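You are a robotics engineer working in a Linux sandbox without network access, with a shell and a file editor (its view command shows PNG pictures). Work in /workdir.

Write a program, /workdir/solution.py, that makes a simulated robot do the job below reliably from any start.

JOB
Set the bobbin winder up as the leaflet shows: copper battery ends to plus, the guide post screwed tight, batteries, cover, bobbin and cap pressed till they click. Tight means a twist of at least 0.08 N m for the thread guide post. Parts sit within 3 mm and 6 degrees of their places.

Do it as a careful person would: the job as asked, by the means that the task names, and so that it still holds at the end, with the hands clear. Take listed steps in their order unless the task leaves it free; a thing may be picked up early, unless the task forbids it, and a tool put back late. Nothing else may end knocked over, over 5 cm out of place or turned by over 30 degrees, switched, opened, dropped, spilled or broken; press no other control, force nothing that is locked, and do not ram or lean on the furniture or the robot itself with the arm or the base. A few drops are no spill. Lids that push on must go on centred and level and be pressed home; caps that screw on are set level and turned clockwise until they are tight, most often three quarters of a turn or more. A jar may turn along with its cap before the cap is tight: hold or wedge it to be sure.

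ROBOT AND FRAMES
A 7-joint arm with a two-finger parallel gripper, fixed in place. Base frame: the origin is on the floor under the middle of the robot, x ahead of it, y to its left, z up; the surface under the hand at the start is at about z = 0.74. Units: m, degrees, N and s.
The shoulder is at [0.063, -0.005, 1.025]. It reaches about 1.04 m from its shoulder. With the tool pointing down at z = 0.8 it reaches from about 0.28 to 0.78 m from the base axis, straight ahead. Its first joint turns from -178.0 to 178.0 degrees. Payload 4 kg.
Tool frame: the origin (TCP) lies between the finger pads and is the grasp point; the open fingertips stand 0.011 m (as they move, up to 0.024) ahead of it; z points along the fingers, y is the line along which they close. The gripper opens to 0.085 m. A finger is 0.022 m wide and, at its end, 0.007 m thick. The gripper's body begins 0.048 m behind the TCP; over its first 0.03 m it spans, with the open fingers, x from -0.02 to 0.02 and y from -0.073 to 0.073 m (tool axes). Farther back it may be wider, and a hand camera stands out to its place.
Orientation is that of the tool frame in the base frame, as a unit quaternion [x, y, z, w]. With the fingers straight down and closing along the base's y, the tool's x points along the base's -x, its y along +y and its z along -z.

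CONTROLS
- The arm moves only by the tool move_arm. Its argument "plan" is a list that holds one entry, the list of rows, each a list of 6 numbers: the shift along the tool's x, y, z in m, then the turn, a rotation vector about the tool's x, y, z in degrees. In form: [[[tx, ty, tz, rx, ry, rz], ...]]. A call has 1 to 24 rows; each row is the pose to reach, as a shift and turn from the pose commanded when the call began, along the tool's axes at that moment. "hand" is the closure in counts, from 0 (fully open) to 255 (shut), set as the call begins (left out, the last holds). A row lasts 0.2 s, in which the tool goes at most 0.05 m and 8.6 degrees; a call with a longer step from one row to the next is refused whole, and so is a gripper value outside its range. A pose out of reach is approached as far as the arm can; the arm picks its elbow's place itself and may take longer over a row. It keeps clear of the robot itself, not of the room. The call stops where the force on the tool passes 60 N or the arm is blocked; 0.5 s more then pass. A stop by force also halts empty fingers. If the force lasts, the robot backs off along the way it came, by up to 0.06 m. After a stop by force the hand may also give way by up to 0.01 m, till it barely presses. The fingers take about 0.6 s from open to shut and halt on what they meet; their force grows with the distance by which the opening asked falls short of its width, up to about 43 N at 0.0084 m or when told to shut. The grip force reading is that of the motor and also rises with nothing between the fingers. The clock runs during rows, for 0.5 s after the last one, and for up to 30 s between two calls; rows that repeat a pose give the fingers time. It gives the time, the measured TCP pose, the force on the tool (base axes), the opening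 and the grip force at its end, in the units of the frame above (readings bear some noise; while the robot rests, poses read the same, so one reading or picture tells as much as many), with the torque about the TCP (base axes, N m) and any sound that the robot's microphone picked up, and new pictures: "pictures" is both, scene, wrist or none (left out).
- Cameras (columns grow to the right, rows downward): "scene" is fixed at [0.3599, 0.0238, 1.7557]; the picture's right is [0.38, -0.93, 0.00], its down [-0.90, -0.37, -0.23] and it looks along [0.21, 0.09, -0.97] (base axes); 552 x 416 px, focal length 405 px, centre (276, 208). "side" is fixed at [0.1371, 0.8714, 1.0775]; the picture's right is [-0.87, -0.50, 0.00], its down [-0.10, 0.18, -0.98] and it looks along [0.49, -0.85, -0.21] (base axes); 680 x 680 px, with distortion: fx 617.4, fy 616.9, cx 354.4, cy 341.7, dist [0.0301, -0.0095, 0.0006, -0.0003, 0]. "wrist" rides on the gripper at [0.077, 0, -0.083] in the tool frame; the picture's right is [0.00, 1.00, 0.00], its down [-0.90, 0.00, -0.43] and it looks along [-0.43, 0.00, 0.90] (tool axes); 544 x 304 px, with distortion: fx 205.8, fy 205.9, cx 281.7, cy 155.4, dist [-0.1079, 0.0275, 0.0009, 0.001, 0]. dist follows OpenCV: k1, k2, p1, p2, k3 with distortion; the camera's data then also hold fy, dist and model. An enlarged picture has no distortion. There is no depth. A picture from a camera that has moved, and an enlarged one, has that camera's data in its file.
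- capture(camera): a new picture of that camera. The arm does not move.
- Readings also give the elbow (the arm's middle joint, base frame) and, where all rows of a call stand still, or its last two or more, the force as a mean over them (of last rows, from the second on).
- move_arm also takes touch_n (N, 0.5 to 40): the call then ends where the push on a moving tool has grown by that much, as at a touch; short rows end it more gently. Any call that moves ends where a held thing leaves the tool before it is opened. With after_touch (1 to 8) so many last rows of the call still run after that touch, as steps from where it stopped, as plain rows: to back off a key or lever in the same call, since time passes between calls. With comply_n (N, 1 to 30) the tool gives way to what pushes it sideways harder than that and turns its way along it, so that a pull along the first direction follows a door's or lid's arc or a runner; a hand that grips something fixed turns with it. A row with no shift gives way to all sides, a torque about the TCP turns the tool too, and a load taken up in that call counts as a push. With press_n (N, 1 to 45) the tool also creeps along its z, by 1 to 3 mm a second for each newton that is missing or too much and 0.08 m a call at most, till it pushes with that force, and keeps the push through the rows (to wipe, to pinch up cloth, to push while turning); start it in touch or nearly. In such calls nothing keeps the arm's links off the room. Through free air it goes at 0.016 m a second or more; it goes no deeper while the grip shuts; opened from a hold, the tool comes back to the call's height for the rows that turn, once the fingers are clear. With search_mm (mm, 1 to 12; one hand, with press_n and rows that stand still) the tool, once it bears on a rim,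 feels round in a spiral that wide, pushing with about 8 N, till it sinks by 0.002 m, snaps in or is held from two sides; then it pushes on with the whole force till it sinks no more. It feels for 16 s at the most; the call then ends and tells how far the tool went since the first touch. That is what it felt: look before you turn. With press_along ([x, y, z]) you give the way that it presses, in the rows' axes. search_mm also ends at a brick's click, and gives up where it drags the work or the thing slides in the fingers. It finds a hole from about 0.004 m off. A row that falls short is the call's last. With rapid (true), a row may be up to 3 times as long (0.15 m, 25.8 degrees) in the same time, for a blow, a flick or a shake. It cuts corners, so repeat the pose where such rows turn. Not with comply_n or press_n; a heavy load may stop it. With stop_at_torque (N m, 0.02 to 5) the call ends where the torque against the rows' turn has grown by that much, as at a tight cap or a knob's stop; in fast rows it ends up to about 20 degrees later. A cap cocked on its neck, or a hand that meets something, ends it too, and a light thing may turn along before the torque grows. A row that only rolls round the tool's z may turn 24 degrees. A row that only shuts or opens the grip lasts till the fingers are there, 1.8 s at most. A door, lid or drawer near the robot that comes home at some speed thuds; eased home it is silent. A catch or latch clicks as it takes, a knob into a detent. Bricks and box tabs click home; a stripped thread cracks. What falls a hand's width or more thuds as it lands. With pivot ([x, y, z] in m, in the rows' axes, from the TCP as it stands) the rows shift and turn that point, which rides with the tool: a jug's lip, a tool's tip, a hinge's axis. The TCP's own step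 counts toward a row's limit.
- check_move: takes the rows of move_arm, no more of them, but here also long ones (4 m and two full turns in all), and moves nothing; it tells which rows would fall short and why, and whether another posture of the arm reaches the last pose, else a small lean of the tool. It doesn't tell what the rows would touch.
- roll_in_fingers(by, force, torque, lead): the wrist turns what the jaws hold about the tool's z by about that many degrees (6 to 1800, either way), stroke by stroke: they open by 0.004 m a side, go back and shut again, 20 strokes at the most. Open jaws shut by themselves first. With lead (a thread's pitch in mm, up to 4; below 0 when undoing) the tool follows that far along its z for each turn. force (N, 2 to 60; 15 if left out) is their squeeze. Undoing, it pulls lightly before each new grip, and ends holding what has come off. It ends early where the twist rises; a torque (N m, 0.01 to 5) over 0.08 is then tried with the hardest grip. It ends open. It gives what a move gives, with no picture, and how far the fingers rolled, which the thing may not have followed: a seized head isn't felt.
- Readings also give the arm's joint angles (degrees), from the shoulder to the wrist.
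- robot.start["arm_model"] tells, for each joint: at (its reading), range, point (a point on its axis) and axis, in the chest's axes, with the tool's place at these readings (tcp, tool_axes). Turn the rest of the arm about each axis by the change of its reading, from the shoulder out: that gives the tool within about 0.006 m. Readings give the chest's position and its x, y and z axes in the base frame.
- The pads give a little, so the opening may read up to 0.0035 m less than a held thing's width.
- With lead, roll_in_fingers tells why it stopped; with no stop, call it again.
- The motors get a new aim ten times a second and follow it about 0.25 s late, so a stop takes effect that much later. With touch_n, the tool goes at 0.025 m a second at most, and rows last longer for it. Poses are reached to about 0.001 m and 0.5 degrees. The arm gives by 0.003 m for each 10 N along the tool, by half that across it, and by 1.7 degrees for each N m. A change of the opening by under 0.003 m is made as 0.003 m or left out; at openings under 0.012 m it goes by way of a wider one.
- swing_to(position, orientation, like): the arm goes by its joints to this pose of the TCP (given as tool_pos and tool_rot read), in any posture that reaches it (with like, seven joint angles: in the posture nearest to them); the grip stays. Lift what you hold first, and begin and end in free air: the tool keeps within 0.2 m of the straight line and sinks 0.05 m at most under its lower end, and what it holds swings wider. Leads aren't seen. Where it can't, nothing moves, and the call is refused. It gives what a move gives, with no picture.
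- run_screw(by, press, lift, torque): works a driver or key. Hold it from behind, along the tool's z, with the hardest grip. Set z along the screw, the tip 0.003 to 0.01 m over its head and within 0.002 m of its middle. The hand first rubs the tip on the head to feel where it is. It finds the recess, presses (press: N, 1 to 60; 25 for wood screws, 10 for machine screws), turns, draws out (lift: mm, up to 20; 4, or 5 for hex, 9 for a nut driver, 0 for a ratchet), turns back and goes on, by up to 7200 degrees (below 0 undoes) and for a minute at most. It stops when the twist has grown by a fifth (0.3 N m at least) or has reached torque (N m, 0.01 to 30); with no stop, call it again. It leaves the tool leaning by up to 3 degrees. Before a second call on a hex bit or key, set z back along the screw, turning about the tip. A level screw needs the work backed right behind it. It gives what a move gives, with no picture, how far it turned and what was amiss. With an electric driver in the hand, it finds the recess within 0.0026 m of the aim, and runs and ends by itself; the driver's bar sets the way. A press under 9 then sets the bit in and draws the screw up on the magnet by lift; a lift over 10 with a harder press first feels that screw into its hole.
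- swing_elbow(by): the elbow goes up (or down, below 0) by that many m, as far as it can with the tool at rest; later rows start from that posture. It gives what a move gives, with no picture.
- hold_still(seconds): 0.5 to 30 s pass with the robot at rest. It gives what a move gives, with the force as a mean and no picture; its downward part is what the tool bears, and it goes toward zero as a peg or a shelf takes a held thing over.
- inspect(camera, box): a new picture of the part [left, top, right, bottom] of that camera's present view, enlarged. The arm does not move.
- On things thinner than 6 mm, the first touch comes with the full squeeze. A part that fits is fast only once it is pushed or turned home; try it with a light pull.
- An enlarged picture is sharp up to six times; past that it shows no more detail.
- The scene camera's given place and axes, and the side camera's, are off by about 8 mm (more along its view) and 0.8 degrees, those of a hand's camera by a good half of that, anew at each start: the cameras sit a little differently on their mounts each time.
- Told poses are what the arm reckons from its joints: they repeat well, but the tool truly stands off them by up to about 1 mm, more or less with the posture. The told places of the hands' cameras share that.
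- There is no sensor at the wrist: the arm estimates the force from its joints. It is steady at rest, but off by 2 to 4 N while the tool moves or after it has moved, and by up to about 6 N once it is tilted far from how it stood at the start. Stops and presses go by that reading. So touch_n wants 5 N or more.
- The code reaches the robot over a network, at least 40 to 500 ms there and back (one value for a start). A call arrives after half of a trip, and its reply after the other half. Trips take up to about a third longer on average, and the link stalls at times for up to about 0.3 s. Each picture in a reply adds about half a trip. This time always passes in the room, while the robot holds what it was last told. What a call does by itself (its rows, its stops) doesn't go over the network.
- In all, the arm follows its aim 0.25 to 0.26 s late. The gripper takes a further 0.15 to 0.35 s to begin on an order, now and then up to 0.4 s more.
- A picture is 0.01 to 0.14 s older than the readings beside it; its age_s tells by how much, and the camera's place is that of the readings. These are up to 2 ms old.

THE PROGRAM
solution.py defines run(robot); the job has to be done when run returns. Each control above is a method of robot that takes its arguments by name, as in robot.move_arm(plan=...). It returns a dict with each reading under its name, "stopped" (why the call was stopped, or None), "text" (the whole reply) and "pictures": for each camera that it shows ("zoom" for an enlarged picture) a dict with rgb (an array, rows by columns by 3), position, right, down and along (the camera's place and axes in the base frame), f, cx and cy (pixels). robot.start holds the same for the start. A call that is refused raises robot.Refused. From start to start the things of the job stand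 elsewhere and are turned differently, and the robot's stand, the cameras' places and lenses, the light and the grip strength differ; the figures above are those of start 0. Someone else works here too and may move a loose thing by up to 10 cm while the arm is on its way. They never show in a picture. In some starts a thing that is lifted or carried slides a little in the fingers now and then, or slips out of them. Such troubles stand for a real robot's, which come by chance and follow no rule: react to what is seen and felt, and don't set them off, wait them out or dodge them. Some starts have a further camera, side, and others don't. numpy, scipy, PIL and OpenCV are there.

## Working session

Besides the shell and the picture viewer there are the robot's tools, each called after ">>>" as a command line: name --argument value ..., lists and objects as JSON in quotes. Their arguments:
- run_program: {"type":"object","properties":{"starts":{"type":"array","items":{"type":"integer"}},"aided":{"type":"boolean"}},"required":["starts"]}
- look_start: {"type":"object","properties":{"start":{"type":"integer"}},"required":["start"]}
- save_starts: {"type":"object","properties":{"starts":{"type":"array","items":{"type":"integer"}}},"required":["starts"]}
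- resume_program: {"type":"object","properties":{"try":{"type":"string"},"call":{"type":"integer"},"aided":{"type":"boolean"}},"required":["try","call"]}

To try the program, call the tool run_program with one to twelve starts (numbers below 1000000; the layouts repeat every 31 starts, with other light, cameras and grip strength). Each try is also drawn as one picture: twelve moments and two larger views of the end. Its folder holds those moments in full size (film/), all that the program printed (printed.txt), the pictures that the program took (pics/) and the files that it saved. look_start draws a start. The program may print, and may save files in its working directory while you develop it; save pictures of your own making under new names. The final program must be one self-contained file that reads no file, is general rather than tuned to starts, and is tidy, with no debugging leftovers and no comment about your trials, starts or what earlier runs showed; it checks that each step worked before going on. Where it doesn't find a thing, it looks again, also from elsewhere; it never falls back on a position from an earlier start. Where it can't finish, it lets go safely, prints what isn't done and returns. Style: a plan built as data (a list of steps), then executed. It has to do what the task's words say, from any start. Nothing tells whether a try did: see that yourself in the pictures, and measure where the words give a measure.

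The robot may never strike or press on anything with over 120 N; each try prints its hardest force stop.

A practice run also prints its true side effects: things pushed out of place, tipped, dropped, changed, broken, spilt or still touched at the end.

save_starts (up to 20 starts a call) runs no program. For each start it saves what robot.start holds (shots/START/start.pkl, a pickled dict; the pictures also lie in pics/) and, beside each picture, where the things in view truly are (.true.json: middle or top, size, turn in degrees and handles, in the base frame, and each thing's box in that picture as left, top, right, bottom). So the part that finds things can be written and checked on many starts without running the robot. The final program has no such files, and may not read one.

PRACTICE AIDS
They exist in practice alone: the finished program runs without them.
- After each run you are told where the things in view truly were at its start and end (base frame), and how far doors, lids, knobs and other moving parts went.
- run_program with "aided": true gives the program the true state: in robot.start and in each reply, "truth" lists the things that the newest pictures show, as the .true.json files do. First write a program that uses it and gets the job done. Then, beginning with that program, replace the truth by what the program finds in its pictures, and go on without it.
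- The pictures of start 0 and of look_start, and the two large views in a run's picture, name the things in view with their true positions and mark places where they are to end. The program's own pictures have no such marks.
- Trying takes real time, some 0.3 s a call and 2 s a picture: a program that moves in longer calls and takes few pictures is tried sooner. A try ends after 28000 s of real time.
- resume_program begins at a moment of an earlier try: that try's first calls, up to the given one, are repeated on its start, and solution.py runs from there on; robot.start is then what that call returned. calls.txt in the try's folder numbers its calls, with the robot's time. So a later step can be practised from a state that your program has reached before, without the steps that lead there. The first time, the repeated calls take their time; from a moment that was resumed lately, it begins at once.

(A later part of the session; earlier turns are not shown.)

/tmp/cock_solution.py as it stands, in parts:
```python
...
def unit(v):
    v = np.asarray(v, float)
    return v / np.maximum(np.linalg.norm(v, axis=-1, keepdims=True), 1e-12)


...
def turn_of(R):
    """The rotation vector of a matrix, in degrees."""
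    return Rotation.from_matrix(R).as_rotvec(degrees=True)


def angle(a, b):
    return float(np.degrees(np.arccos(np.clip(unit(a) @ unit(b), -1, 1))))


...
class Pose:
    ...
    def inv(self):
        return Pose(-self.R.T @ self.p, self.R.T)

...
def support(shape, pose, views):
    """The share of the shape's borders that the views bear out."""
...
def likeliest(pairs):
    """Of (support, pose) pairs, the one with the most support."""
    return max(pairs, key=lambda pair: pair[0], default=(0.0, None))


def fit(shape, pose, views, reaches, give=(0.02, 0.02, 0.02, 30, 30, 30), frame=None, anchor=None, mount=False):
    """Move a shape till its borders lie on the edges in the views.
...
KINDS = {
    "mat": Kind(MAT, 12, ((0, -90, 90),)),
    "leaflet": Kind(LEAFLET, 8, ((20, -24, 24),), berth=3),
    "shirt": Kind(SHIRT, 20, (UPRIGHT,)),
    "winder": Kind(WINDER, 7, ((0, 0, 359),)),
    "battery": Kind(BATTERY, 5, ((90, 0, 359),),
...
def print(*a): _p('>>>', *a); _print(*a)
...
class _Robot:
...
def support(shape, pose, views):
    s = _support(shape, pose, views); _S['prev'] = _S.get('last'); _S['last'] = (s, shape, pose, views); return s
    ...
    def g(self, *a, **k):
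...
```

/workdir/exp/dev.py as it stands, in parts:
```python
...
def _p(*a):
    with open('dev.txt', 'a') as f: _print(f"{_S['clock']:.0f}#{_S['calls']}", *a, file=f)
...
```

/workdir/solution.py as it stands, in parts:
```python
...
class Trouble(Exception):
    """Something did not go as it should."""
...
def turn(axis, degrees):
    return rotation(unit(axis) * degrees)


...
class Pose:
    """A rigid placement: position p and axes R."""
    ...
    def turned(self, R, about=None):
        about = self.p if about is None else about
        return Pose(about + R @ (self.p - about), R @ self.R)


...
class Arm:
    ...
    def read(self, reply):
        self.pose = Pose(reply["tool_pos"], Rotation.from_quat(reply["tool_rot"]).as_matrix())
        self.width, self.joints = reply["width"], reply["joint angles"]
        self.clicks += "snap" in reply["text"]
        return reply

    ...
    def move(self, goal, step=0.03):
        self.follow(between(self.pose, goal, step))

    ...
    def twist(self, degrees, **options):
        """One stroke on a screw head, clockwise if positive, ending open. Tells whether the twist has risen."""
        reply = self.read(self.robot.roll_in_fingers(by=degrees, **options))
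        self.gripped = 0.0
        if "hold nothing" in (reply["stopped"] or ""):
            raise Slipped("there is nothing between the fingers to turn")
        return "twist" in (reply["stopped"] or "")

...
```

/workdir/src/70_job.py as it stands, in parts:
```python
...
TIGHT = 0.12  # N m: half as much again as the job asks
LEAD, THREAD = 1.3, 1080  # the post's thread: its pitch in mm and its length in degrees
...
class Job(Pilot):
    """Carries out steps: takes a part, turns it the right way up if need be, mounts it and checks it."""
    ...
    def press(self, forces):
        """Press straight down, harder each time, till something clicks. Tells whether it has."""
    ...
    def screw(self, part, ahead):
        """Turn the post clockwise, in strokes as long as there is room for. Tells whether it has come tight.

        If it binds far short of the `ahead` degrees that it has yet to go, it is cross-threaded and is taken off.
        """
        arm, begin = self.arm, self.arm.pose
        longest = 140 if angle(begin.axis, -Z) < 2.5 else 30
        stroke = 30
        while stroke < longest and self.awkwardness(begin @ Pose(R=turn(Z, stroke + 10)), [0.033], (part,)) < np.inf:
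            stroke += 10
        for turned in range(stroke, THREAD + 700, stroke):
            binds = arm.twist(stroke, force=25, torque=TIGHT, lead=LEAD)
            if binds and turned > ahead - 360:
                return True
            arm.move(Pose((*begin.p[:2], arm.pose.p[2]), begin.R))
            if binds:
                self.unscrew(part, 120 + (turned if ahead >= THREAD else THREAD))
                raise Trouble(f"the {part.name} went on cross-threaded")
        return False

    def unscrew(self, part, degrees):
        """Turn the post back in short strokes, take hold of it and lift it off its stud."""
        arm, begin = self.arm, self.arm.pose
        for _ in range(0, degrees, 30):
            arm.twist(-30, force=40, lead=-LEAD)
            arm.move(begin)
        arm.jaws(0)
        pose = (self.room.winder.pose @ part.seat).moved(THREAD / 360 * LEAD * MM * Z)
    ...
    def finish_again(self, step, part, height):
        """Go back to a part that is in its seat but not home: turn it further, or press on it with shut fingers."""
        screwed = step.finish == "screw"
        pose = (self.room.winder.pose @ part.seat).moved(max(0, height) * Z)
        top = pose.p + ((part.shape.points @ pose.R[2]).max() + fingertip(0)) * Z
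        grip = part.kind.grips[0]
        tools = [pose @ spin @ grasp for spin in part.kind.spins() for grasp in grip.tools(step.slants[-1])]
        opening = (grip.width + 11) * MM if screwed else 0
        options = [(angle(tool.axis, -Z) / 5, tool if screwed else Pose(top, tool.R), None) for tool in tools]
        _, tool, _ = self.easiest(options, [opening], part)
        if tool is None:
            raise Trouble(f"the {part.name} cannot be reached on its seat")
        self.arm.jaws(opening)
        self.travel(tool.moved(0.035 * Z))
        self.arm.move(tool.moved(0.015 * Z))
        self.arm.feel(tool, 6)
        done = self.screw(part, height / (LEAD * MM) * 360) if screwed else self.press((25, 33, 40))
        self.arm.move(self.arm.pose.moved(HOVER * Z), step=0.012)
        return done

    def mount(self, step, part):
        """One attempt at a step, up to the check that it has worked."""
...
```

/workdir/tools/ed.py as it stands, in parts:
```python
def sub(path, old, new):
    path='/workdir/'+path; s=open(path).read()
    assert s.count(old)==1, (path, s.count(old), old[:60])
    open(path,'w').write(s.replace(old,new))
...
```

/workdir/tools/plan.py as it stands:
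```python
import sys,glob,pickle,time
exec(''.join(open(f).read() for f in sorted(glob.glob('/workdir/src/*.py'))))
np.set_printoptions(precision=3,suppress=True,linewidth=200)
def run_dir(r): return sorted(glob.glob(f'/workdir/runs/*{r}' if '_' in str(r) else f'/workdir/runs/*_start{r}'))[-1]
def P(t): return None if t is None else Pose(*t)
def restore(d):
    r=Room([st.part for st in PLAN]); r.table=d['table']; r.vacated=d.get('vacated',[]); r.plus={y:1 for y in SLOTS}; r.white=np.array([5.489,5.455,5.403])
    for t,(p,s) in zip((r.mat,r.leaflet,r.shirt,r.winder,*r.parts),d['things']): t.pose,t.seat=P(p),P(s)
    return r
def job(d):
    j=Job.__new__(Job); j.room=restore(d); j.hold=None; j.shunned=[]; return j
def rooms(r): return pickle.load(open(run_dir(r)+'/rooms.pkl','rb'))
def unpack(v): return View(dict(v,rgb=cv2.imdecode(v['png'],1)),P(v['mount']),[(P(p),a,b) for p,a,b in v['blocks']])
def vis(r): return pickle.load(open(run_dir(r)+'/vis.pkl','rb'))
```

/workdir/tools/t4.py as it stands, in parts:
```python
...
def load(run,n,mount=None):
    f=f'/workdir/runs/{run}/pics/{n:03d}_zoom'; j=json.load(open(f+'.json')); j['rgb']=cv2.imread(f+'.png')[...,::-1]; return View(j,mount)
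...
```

>>> resume_program --try "039_start224" --call 208 --aided true

```text
start 224: the program ran to its end; ended at 383 s after 13 calls; force stops 0; side effects: none; picture: runs/048_start224/film.png
truly, at the start (base frame, m): bobbin winder middle [0.691, 0.169, 0.791], turned 132.0 degrees; winding spool middle [0.804, 0.407, 0.755], turned 90.0 degrees; battery middle [0.592, -0.033, 0.756], turned -88.0 degrees; battery middle [0.642, -0.031, 0.756], turned -88.0 degrees; battery cover middle [0.491, -0.036, 0.752], turned 6.0 degrees; thread guide post middle [0.695, 0.314, 0.76], turned -67.0 degrees; empty bobbin middle [0.477, 0.278, 0.746], turned -142.0 degrees; spool cap middle [0.553, 0.168, 0.757], turned -55.0 degrees; bobbin winder board middle [0.658, 0.16, 0.746], turned -88.0 degrees
truly, at the end (base frame, m): bobbin winder middle [0.691, 0.169, 0.791], turned 132.0 degrees; winding spool middle [0.804, 0.407, 0.755], turned 90.0 degrees; battery cover middle [0.657, 0.203, 0.791], turned -48.0 degrees; thread guide post middle [0.755, 0.138, 0.801], turned 159.0 degrees; empty bobbin middle [0.477, 0.278, 0.746], turned -142.0 degrees; spool cap middle [0.553, 0.168, 0.757], turned -55.0 degrees; bobbin winder board middle [0.659, 0.16, 0.746], turned -88.0 degrees; bobbin winder leaflet middle [0.92, 0.291, 0.873], turned -92.0 degrees; teal t-shirt middle [0.847, -0.271, 0.768], its own corners (two of the hem, then the upper outer ends) [[0.784, -0.252, 0.742], [0.813, -0.34, 0.742], [0.843, -0.367, 0.741], [0.803, -0.188, 0.741]], the middle of its top edge [0.947, -0.292, 0.742], 20% lying open
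start 321.8 w 0.0321 f [-0.3, -0.7, 0.6] []
    truth [([691.0, 169.0, 791.0], 0, 132.0), ([755.0, 138.0, 801.0], 0, -64.0)]
roll 335.3 w 0.0323 f [0.0, -2.1, -0.7] ['fingers rolled: 30.0', 'strokes: 2']
    truth [([691.0, 169.0, 791.0], 0, 132.0), ([755.0, 138.0, 801.0], 0, -100.0)]
roll 350.2 w 0.0323 f [1.1, -0.1, -1.3] ['fingers rolled: 30.0', 'strokes: 2']
    truth [([691.0, 169.0, 791.0], 0, 132.0), ([755.0, 137.0, 801.0], 0, -132.0)]
roll 365.0 w 0.0323 f [0.1, -2.0, 1.4] ['fingers rolled: 30.0', 'strokes: 2']
    truth [([691.0, 169.0, 791.0], 0, 132.0), ([755.0, 137.0, 801.0], 0, -161.0)]
roll 380.6 w 0.0323 f [0.6, -0.1, -0.6] ['fingers rolled: 30.0', 'strokes: 2']
    truth [([691.0, 169.0, 791.0], 0, 132.0), ([755.0, 138.0, 801.0], 0, 159.0)]
```

>>> resume_program --try "039_start221" --call 204 --aided true

```text
start 221: the program ran to its end; ended at 508 s after 13 calls; force stops 0; side effects: none; picture: runs/049_start221/film.png
truly, at the start (base frame, m): bobbin winder middle [0.546, 0.077, 0.791], turned -17.0 degrees; winding spool middle [0.673, 0.422, 0.761], turned 161.0 degrees; battery middle [0.513, -0.07, 0.756], turned -90.0 degrees; battery middle [0.563, -0.07, 0.756], turned -90.0 degrees; battery cover middle [0.682, -0.055, 0.761], turned -77.0 degrees; thread guide post middle [0.711, 0.082, 0.757], turned -25.0 degrees; empty bobbin middle [0.681, 0.317, 0.755], turned -170.0 degrees; spool cap middle [0.555, 0.183, 0.757], turned 90.0 degrees; bobbin winder board middle [0.587, 0.12, 0.746], turned -90.0 degrees
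truly, at the end (base frame, m): bobbin winder middle [0.546, 0.078, 0.791], turned -17.0 degrees; winding spool middle [0.673, 0.422, 0.761], turned 161.0 degrees; battery middle [0.597, 0.078, 0.79], turned -17.0 degrees; battery middle [0.589, 0.053, 0.79], turned -17.0 degrees; battery cover middle [0.593, 0.065, 0.791], turned -17.0 degrees; thread guide post middle [0.476, 0.072, 0.798], turned 115.0 degrees; empty bobbin middle [0.681, 0.317, 0.755], turned -170.0 degrees; spool cap middle [0.555, 0.183, 0.757], turned 90.0 degrees; bobbin winder board middle [0.587, 0.12, 0.746], turned -90.0 degrees; bobbin winder leaflet middle [0.877, 0.257, 0.873], turned -86.0 degrees
start 447.5 w 0.0323 f [-2.0, 0.6, -0.5] []
    truth [([546.0, 77.0, 791.0], 0, -17.0), ([476.0, 72.0, 799.0], 0, -149.0)]
roll 463.7 w 0.032 f [0.2, -0.5, 0.2] ['fingers rolled: 87.0', 'strokes: 3', 'stopped: the twist at the wrist rose to the torque asked for']
    truth [([546.0, 77.0, 791.0], 0, -17.0), ([476.0, 72.0, 798.0], 0, 116.0)]
roll 478.2 w 0.032 f [-1.2, -0.3, 0.1] ['fingers rolled: 2.0', 'strokes: 2', 'stopped: the twist at the wrist rose to the torque asked for']
    truth [([546.0, 78.0, 791.0], 0, -17.0), ([476.0, 72.0, 798.0], 0, 114.0)]
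roll 491.9 w 0.032 f [-0.1, -0.5, -0.2] ['fingers rolled: 2.0', 'strokes: 2', 'stopped: the twist at the wrist rose to the torque asked for']
    truth [([546.0, 78.0, 791.0], 0, -17.0), ([476.0, 72.0, 798.0], 0, 113.0)]
roll 505.8 w 0.032 f [-1.2, -0.8, -0.3] ['fingers rolled: 2.0', 'strokes: 2', 'stopped: the twist at the wrist rose to the torque asked for']
    truth [([546.0, 78.0, 791.0], 0, -17.0), ([476.0, 72.0, 798.0], 0, 115.0)]
```

```bash
cd /workdir && cat > /tmp/e.py <<'EOF'
import sys; sys.path.insert(0,'tools')
from ed import sub
sub('src/70_job.py', '''        If it binds far short of the `ahead` degrees that it has yet to go, it is cross-threaded and is taken off.
''', '''        For that it has to bind twice running, and not far short of the `ahead` degrees that it had yet to go.
''')
sub('src/70_job.py', '''        stroke = 30
        while''', '''        stroke, binds = 30, 0
        while''')
sub('src/70_job.py', '''        for turned in range(stroke, THREAD + 700, stroke):
            binds = arm.twist(stroke, force=25, torque=TIGHT, lead=LEAD)
            if binds and turned > ahead - 360:
                return True
            arm.move(Pose((*begin.p[:2], arm.pose.p[2]), begin.R))
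            if binds:
                self.unscrew(part, 120 + (turned if ahead >= THREAD else THREAD))
                raise Trouble(f"the {part.name} went on cross-threaded")
        return False

    def unscrew(self, part, degrees):
        """Turn the post back in short strokes, take hold of it and lift it off its stud."""
        arm, begin = self.arm, self.arm.pose
        for _ in range(0, degrees, 30):
            arm.twist(-30, force=40, lead=-LEAD)
            arm.move(begin)
''', '''        for turned in range(0, THREAD + 700, stroke):
            binds = binds + 1 if arm.twist(stroke, force=25, torque=TIGHT, lead=LEAD) else 0
            arm.move(Pose((*begin.p[:2], arm.pose.p[2]), begin.R))
            if binds == 2:
                return turned > ahead - 360
        return False

    def unscrew(self, part):
        """Turn the post all the way back in short strokes, take hold of it and lift it off its stud."""
        arm, begin = self.arm, self.arm.pose
        for _ in range(0, THREAD + 150, 30):
            arm.twist(-30, force=40, lead=-LEAD)
            arm.move(begin)
''')
sub('src/70_job.py', '''else self.press((25, 33, 40))
''', '''else self.press((25, 33, 40))
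        if screwed and not done:
            self.unscrew(part)
            raise Trouble(f"the {part.name} would not run on its thread, and was taken off again")
''')
EOF
python3 /tmp/e.py; awk 'length>120{print FILENAME": "FNR}' src/*.py; cat > exp/cock.py <<'EOF'

# ======== stress: set the post on cocked the first time; on some starts also pretend that it never comes tight
_enter, _screw = Job.enter, Job.screw
_C = dict(n=0, s=0)
def _mode(s): return int(s.arm.robot.start['tool_pos'][0] * 1e4) % 2
def _center(s, step, home):
    if step.finish == 'screw' and not _C['n'] and not _mode(s):
        _C['n'] = 1; _p('COCK')
        home = home.turned(turn(s.arm.pose.R[:, 1], 10), home(-0.012 * Z))
    return _enter(s, step, home)
def _cscrew(s, part, ahead):
    r = _screw(s, part, ahead); _C['s'] += 1
    if _mode(s) and _C['s'] <= 2: _p('PRETEND'); return False
    return r
Job.enter, Job.screw = _center, _cscrew
EOF
cat src/*.py exp/dev.py exp/cock.py > solution.py; python3 -c "import ast;ast.parse(open('solution.py').read())"
```

```text
(no output)
```

>>> run_program --starts '[223,226,227,228]' --aided true

```text
start 223: the program ran to its end; ended at 705 s after 357 calls; force stops 0; side effects: none; picture: runs/050_start223/film.png
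truly, at the start (base frame, m): bobbin winder middle [0.601, 0.128, 0.791], turned 178.0 degrees; winding spool middle [0.661, 0.481, 0.755], turned -171.0 degrees; battery middle [0.513, -0.02, 0.756], turned -90.0 degrees; battery middle [0.563, -0.02, 0.756], turned -90.0 degrees; battery cover middle [0.512, 0.259, 0.761], turned 71.0 degrees; thread guide post middle [0.441, 0.248, 0.751], turned -168.0 degrees; empty bobbin middle [0.433, 0.12, 0.746], turned 54.0 degrees; spool cap middle [0.712, 0.235, 0.755], turned 10.0 degrees; bobbin winder board middle [0.587, 0.17, 0.746], turned -90.0 degrees
truly, at the end (base frame, m): bobbin winder middle [0.606, 0.128, 0.791], turned 178.0 degrees; winding spool middle [0.657, 0.102, 0.8], turned 168.0 degrees; battery middle [0.558, 0.115, 0.79], turned 178.0 degrees; battery middle [0.558, 0.141, 0.79], turned 178.0 degrees; battery cover middle [0.558, 0.128, 0.791], turned -2.0 degrees; thread guide post middle [0.673, 0.152, 0.798], turned -130.0 degrees; empty bobbin middle [0.619, 0.152, 0.793], turned 51.0 degrees; spool cap middle [0.657, 0.103, 0.83], turned 82.0 degrees; bobbin winder board middle [0.587, 0.17, 0.746], turned -90.0 degrees; bobbin winder leaflet middle [0.877, 0.31, 0.873], turned -94.0 degrees
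All steps are done.

start 226: the program ran to its end; ended at 1168 s after 449 calls; force stops 0; side effects: none; picture: runs/050_start226/film.png
truly, at the start (base frame, m): bobbin winder middle [0.665, 0.123, 0.791], turned 39.0 degrees; winding spool middle [0.764, 0.304, 0.77], turned 167.0 degrees; battery middle [0.569, -0.059, 0.756], turned -92.0 degrees; battery middle [0.619, -0.061, 0.756], turned -92.0 degrees; battery cover middle [0.612, -0.161, 0.758], turned 50.0 degrees; thread guide post middle [0.489, 0.043, 0.751], turned -96.0 degrees; empty bobbin middle [0.544, 0.377, 0.755], turned 88.0 degrees; spool cap middle [0.705, 0.464, 0.748], turned 25.0 degrees
truly, at the end (base frame, m): bobbin winder middle [0.665, 0.122, 0.791], turned 39.0 degrees; winding spool middle [0.61, 0.108, 0.8], turned 123.0 degrees; battery middle [0.71, 0.144, 0.79], turned 39.0 degrees; battery middle [0.693, 0.164, 0.79], turned 39.0 degrees; battery cover middle [0.701, 0.154, 0.791], turned 39.0 degrees; thread guide post middle [0.63, 0.061, 0.798], turned 41.0 degrees; empty bobbin middle [0.671, 0.096, 0.793], turned 96.0 degrees; spool cap middle [0.61, 0.108, 0.83], turned 32.0 degrees; bobbin winder board middle [0.651, 0.128, 0.746], turned -92.0 degrees; bobbin winder leaflet middle [0.917, 0.308, 0.873], turned -88.0 degrees
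screw the guide post tight: the post would not run on its thread, and was taken off again
All steps are done.

start 227: the program ran to its end; ended at 1110 s after 420 calls; force stops 0; side effects: none; picture: runs/050_start227/film.png
truly, at the start (base frame, m): bobbin winder middle [0.598, 0.199, 0.791], turned -91.0 degrees; winding spool middle [0.704, 0.052, 0.77], turned -50.0 degrees; battery middle [0.54, 0.011, 0.756], turned -91.0 degrees; battery middle [0.59, 0.01, 0.756], turned -91.0 degrees; battery cover middle [0.498, 0.118, 0.761], turned -78.0 degrees; thread guide post middle [0.702, 0.368, 0.76], turned -142.0 degrees; empty bobbin middle [0.522, 0.434, 0.755], turned -70.0 degrees; spool cap middle [0.775, 0.321, 0.748], turned 166.0 degrees; bobbin winder board middle [0.618, 0.199, 0.746], turned -91.0 degrees
truly, at the end (base frame, m): bobbin winder middle [0.598, 0.2, 0.791], turned -91.0 degrees; winding spool middle [0.623, 0.252, 0.8], turned -27.0 degrees; battery middle [0.612, 0.152, 0.79], turned -91.0 degrees; battery middle [0.587, 0.153, 0.791], turned -91.0 degrees; battery cover middle [0.599, 0.152, 0.791], turned -91.0 degrees; thread guide post middle [0.574, 0.267, 0.798], turned 96.0 degrees; empty bobbin middle [0.575, 0.213, 0.793], turned -35.0 degrees; spool cap middle [0.623, 0.252, 0.83], turned -173.0 degrees; bobbin winder board middle [0.618, 0.199, 0.746], turned -91.0 degrees; bobbin winder leaflet middle [0.923, 0.294, 0.873], turned -94.0 degrees
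screw the guide post tight: the post would not run on its thread, and was taken off again
All steps are done.

start 228: the program ran to its end; ended at 1125 s after 435 calls; force stops 0; side effects: none; picture: runs/050_start228/film.png
truly, at the start (base frame, m): bobbin winder middle [0.679, 0.156, 0.791], turned 149.0 degrees; winding spool middle [0.519, 0.289, 0.77], turned 155.0 degrees; battery middle [0.57, -0.063, 0.756], turned -87.0 degrees; battery middle [0.619, -0.061, 0.756], turned -87.0 degrees; battery cover middle [0.489, 0.006, 0.757], turned 177.0 degrees; thread guide post middle [0.716, 0.432, 0.751], turned 52.0 degrees; empty bobbin middle [0.512, 0.335, 0.755], turned 8.0 degrees; spool cap middle [0.533, 0.17, 0.757], turned 179.0 degrees
truly, at the end (base frame, m): bobbin winder middle [0.681, 0.157, 0.791], turned 149.0 degrees; winding spool middle [0.714, 0.11, 0.8], turned 133.0 degrees; battery middle [0.632, 0.169, 0.791], turned 149.0 degrees; battery middle [0.645, 0.191, 0.79], turned 149.0 degrees; battery cover middle [0.638, 0.18, 0.791], turned 150.0 degrees; thread guide post middle [0.751, 0.146, 0.798], turned -2.0 degrees; empty bobbin middle [0.703, 0.172, 0.793], turned -61.0 degrees; spool cap middle [0.713, 0.11, 0.83], turned 174.0 degrees; bobbin winder board middle [0.633, 0.13, 0.746], turned -87.0 degrees; bobbin winder leaflet middle [0.921, 0.256, 0.873], turned -89.0 degrees
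screw the guide post tight: the post would not run on its thread, and was taken off again
All steps are done.
```

```bash
cd /workdir; for s in 223 226 227 228; do echo == $s; sed -n '/way_for post direct/,/way_for bobbin/p' runs/050_start$s/dev.txt | grep -v "confirm\|recognise\|raise_elbow" | cut -c1-130 | head -22; done
```

```text
== 223
232#150 way_for post direct (665 -19 791) t0 r2 slant0 w22/33 
246#158 pick 0.76 d(-0.3 -0.1 0.3) 0.0 w22.0 
249#160 check_hold 0.86 d(-0.0 -0.0 0.1) -0.2 w22.0 
249#161 line_up (669 153 824) t1 r-1 q(17 53 6 58 -4 70 2) 
249#161 COCK
254#164 feel 6N touch home(-5.5 -1.7 4.3) 
396#197 !! roll_in_fingers ['stopped: the grip shut on nothing'] w 0.0 q (18 47 8 76 -7 49 -22)
400#199 !! roll_in_fingers ['stopped: the jaws are shut, and hold nothing'] w 0.0 q (15 46 1 76 0 48 -1)
407#205 height_over_seat post 0.84 W0.88 True off(0.1 -0.0 1.3) err(0.1 0.9 -0.2) tt0 
414#209 feel 6N none home(4.5 -0.7 0.3) 
497#221 screw True n6 140:0.3 140:0.6 .. 140:-0.5 140:0.2 
498#222 finish_again True 
502#226 height_over_seat post 0.83 W0.89 True off(0.1 0.0 -0.3) err(0.2 0.8 -0.0) tt0 
507#230 way_for bobbin direct (436 121 767) t5 r-2 slant5 w20/31 
== 226
330#191 way_for post direct (719 -27 791) t0 r-7 slant0 w22/33 
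345#199 pick 0.78 d(-0.6 0.3 0.9) 0.0 w21.2 
347#201 check_hold 0.86 d(-0.0 0.1 -0.2) -0.2 w21.2 
347#202 line_up (631 62 826) t1 r-12 q(18 47 24 74 -20 64 1) 
354#205 feel 6N touch home(0.2 0.2 2.1) 
487#225 screw True n10 130:1.7 130:1.2 .. 130:-1.0 130:-0.7 
487#225 PRETEND
495#231 height_over_seat post 0.76 W0.86 True off(-0.1 0.1 -0.9) err(-0.7 0.4 -1.4) tt0 
502#235 feel 6N none home(-0.4 -0.3 -2.1) 
528#239 screw True n2 130:-1.7 130:-1.6 .. 130:-1.7 130:-1.6 
528#239 PRETEND
848#323 >>> screw the guide post tight: the post would not run on its thread, and was taken off again
858#326 feel 6N touch goal(-0.1 0.5 8.0) 
861#328 set_down (559 226 838) t0 r-0 
866#332 way_for post direct (558 226 791) t0 r1 slant0 w22/33 
880#340 pick 0.79 d(-0.7 0.2 1.4) -0.1 w21.2 
884#342 check_hold 0.87 d(-0.0 0.3 -0.8) -0.1 w21.2 
884#343 line_up (630 62 823) t0 r-12 q(7 45 2 74 -2 61 -11) 
890#346 feel 6N touch home(-0.4 0.3 4.8) 
1022#366 screw True n10 130:4.3 130:3.9 .. 130:2.1 130:2.7 
1030#372 height_over_seat post 0.77 W0.87 True off(-0.1 0.1 -0.7) err(-0.3 0.1 -1.1) tt0 
1036#376 way_for bobbin direct (540 377 776) t10 r-38 slant10 w20/31 
== 227
299#166 way_for post direct (672 -28 791) t0 r-6 slant0 w22/33 
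314#174 pick 0.76 d(-0.2 -0.1 0.5) 0.1 w21.5 
318#176 check_hold 0.86 d(-0.0 0.3 0.4) -0.1 w21.5 
318#177 line_up (574 267 826) t0 r1 q(21 46 -14 73 12 62 -7) 
324#180 feel 6N touch home(-0.2 0.1 2.6) 
448#198 screw True n9 140:2.2 140:1.6 .. 140:-1.0 140:-0.7 
448#198 PRETEND
456#204 height_over_seat post 0.81 W0.84 True off(-0.0 -0.0 -0.2) err(1.1 0.1 -0.1) tt0 
464#208 feel 6N none home(0.6 0.8 -1.2) 
490#212 screw True n2 140:-0.7 140:-0.4 .. 140:-0.7 140:-0.4 
490#212 PRETEND
806#296 >>> screw the guide post tight: the post would not run on its thread, and was taken off again
815#299 feel 6N touch goal(-0.3 -0.5 8.2) 
818#301 set_down (585 372 838) t0 r0 
822#305 way_for post direct (585 371 792) t0 r-2 slant0 w22/33 
837#313 pick 0.81 d(-0.3 -0.0 0.7) -0.0 w21.8 
839#315 check_hold 0.87 d(-0.0 -0.4 -0.0) -0.1 w21.8 
839#316 line_up (575 267 825) t0 r1 q(24 46 -6 72 4 62 -1) 
846#319 feel 6N touch home(0.1 0.2 3.9) 
970#337 screw True n9 140:3.4 140:2.5 .. 140:0.5 140:1.0 
978#343 height_over_seat post 0.82 W0.84 True off(-0.0 -0.0 -0.1) err(1.2 0.2 -0.1) tt0 
982#347 way_for bobbin direct (523 435 776) t0 r-7 slant0 w20/31 
== 228
325#183 way_for post direct (600 51 791) t0 r-5 slant0 w22/33 
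340#191 pick 0.77 d(-0.2 0.1 0.2) -0.0 w22.0 
343#193 check_hold 0.83 d(0.0 0.4 -0.4) -0.2 w22.0 
343#194 line_up (749 143 824) t1 r2 q(10 68 -8 26 7 86 1) 
350#197 feel 6N touch home(1.3 1.1 2.4) 
474#215 screw True n9 140:1.7 140:1.1 .. 140:-0.6 140:-0.2 
474#215 PRETEND
482#221 height_over_seat post 0.82 W0.87 True off(0.1 -0.0 -0.5) err(0.6 -0.1 -0.6) tt0 
490#225 feel 6N none home(1.0 1.5 -0.0) 
516#229 screw True n2 140:0.5 140:0.6 .. 140:0.5 140:0.6 
516#229 PRETEND
830#313 >>> screw the guide post tight: the post would not run on its thread, and was taken off again
840#316 feel 6N touch goal(0.3 0.5 10.5) 
844#318 set_down (601 53 841) t0 r0 
847#322 way_for post direct (602 52 791) t0 r4 slant0 w22/33 
861#330 pick 0.80 d(0.2 0.1 0.0) -0.1 w21.3 
865#332 check_hold 0.81 d(-0.0 0.1 -0.9) -0.2 w21.3 
865#333 line_up (750 145 823) t0 r2 q(12 68 -0 24 0 87 2) 
871#336 feel 6N touch home(0.7 0.9 4.2) 
995#354 screw True n9 140:3.5 140:2.8 .. 140:1.2 140:1.5 
1003#360 height_over_seat post 0.84 W0.89 True off(0.1 0.1 -0.3) err(0.7 -0.2 -0.3) tt0 
1009#364 way_for bobbin direct (512 335 776) t0 r31 slant0 w20/31 
```

```bash
cd /workdir && cat > tools/heldev.py <<'EOF'
# locked against free swivel in the in-hand views, with the true tilt
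exec(open('/workdir/tools/plan.py').read())
for f in sorted(glob.glob('/workdir/runs/*/held.pkl')):
    for d in pickle.load(open(f,'rb')):
        if d['first'] or not d['truth']: continue
        sh=KINDS[d['name']].shape; v=unpack(d['view']); v.lenience=.25; tool=P(d['tool']); g=P(d['guess'])
        level=unit(np.cross(tool.R[:,1],Z)); fr=np.c_[level,tool.R[:,1],np.cross(level,tool.R[:,1])]
        out=[]
        for sw in (.3,8):
            out.append(likeliest((support(sh,p,[v]),p) for p in [fit(sh,tool@g,[v],r,(2e-5,3e-4,.004,.3,sw,.3),fr) for r in ((1.2,.7,.4),(6,4,2,1.2,.7,.4))]))
        rot=turn_of((tool.inv@out[1][1]).R@g.R.T)[1]; believed=angle((tool@P(d['pose'])).axis,Z); free=angle(out[1][1].axis,Z); tt=d['truth'].get('tilt')
        off=min(abs(believed-tt),abs(180-believed-tt)) if d['name']!='battery' else 0
        if abs(rot)>2 or off>2: print(f[14:26],d['call'],d['name'],f"locked {out[0][0]:.2f} free {out[1][0]:.2f} rot {rot:.1f} tilt believed {believed:.0f} free {free:.0f} true {tt}")
EOF
OMP_NUM_THREADS=1 python3 tools/heldev.py
```

```text
046_start222 19 post locked 0.74 free 0.74 rot -2.0 tilt believed 90 free 90 true 90
050_start223 141 post locked 0.60 free 0.58 rot -12.7 tilt believed 0 free 13 true 0
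050_start223 265 spool locked 0.88 free 0.88 rot 6.0 tilt believed 90 free 90 true 90
050_start223 326 cap locked 0.83 free 0.88 rot 2.2 tilt believed 0 free 3 true 1
050_start226 182 post locked 0.75 free 0.77 rot 2.8 tilt believed 0 free 3 true 2
050_start227 138 post locked 0.73 free 0.74 rot 4.2 tilt believed 90 free 85 true 86
050_start228 81 battery locked 0.80 free 0.88 rot -2.4 tilt believed 90 free 88 true 8
050_start228 106 battery locked 0.80 free 0.88 rot -2.2 tilt believed 90 free 88 true 24
050_start228 157 post locked 0.68 free 0.68 rot -3.3 tilt believed 90 free 90 true 90
050_start228 423 cap locked 0.84 free 0.88 rot -3.0 tilt believed 0 free 3 true 0
```

```bash
cd /workdir && ls && ls src && wc -l src/*.py && ls runs | tail -15
```

```text
dev.sh
exp
mk.sh
pics
runs
shots
solution.py
src
src_old
src_v1
src_v2
src_v3
src_v4
start0
tools
v
10_geom.py
20_vision.py
25_fit.py
30_models.py
35_kinds.py
40_arm.py
50_room.py
60_pilot.py
70_job.py
  108 src/10_geom.py
  181 src/20_vision.py
   92 src/25_fit.py
   48 src/30_models.py
   92 src/35_kinds.py
  184 src/40_arm.py
  200 src/50_room.py
  249 src/60_pilot.py
  384 src/70_job.py
 1538 total
040_start222
040_start224
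041_start224
042_start224
043_start224
044_start224
045_start224
046_start222
047_start224
048_start224
049_start221
050_start223
050_start226
050_start227
050_start228
```

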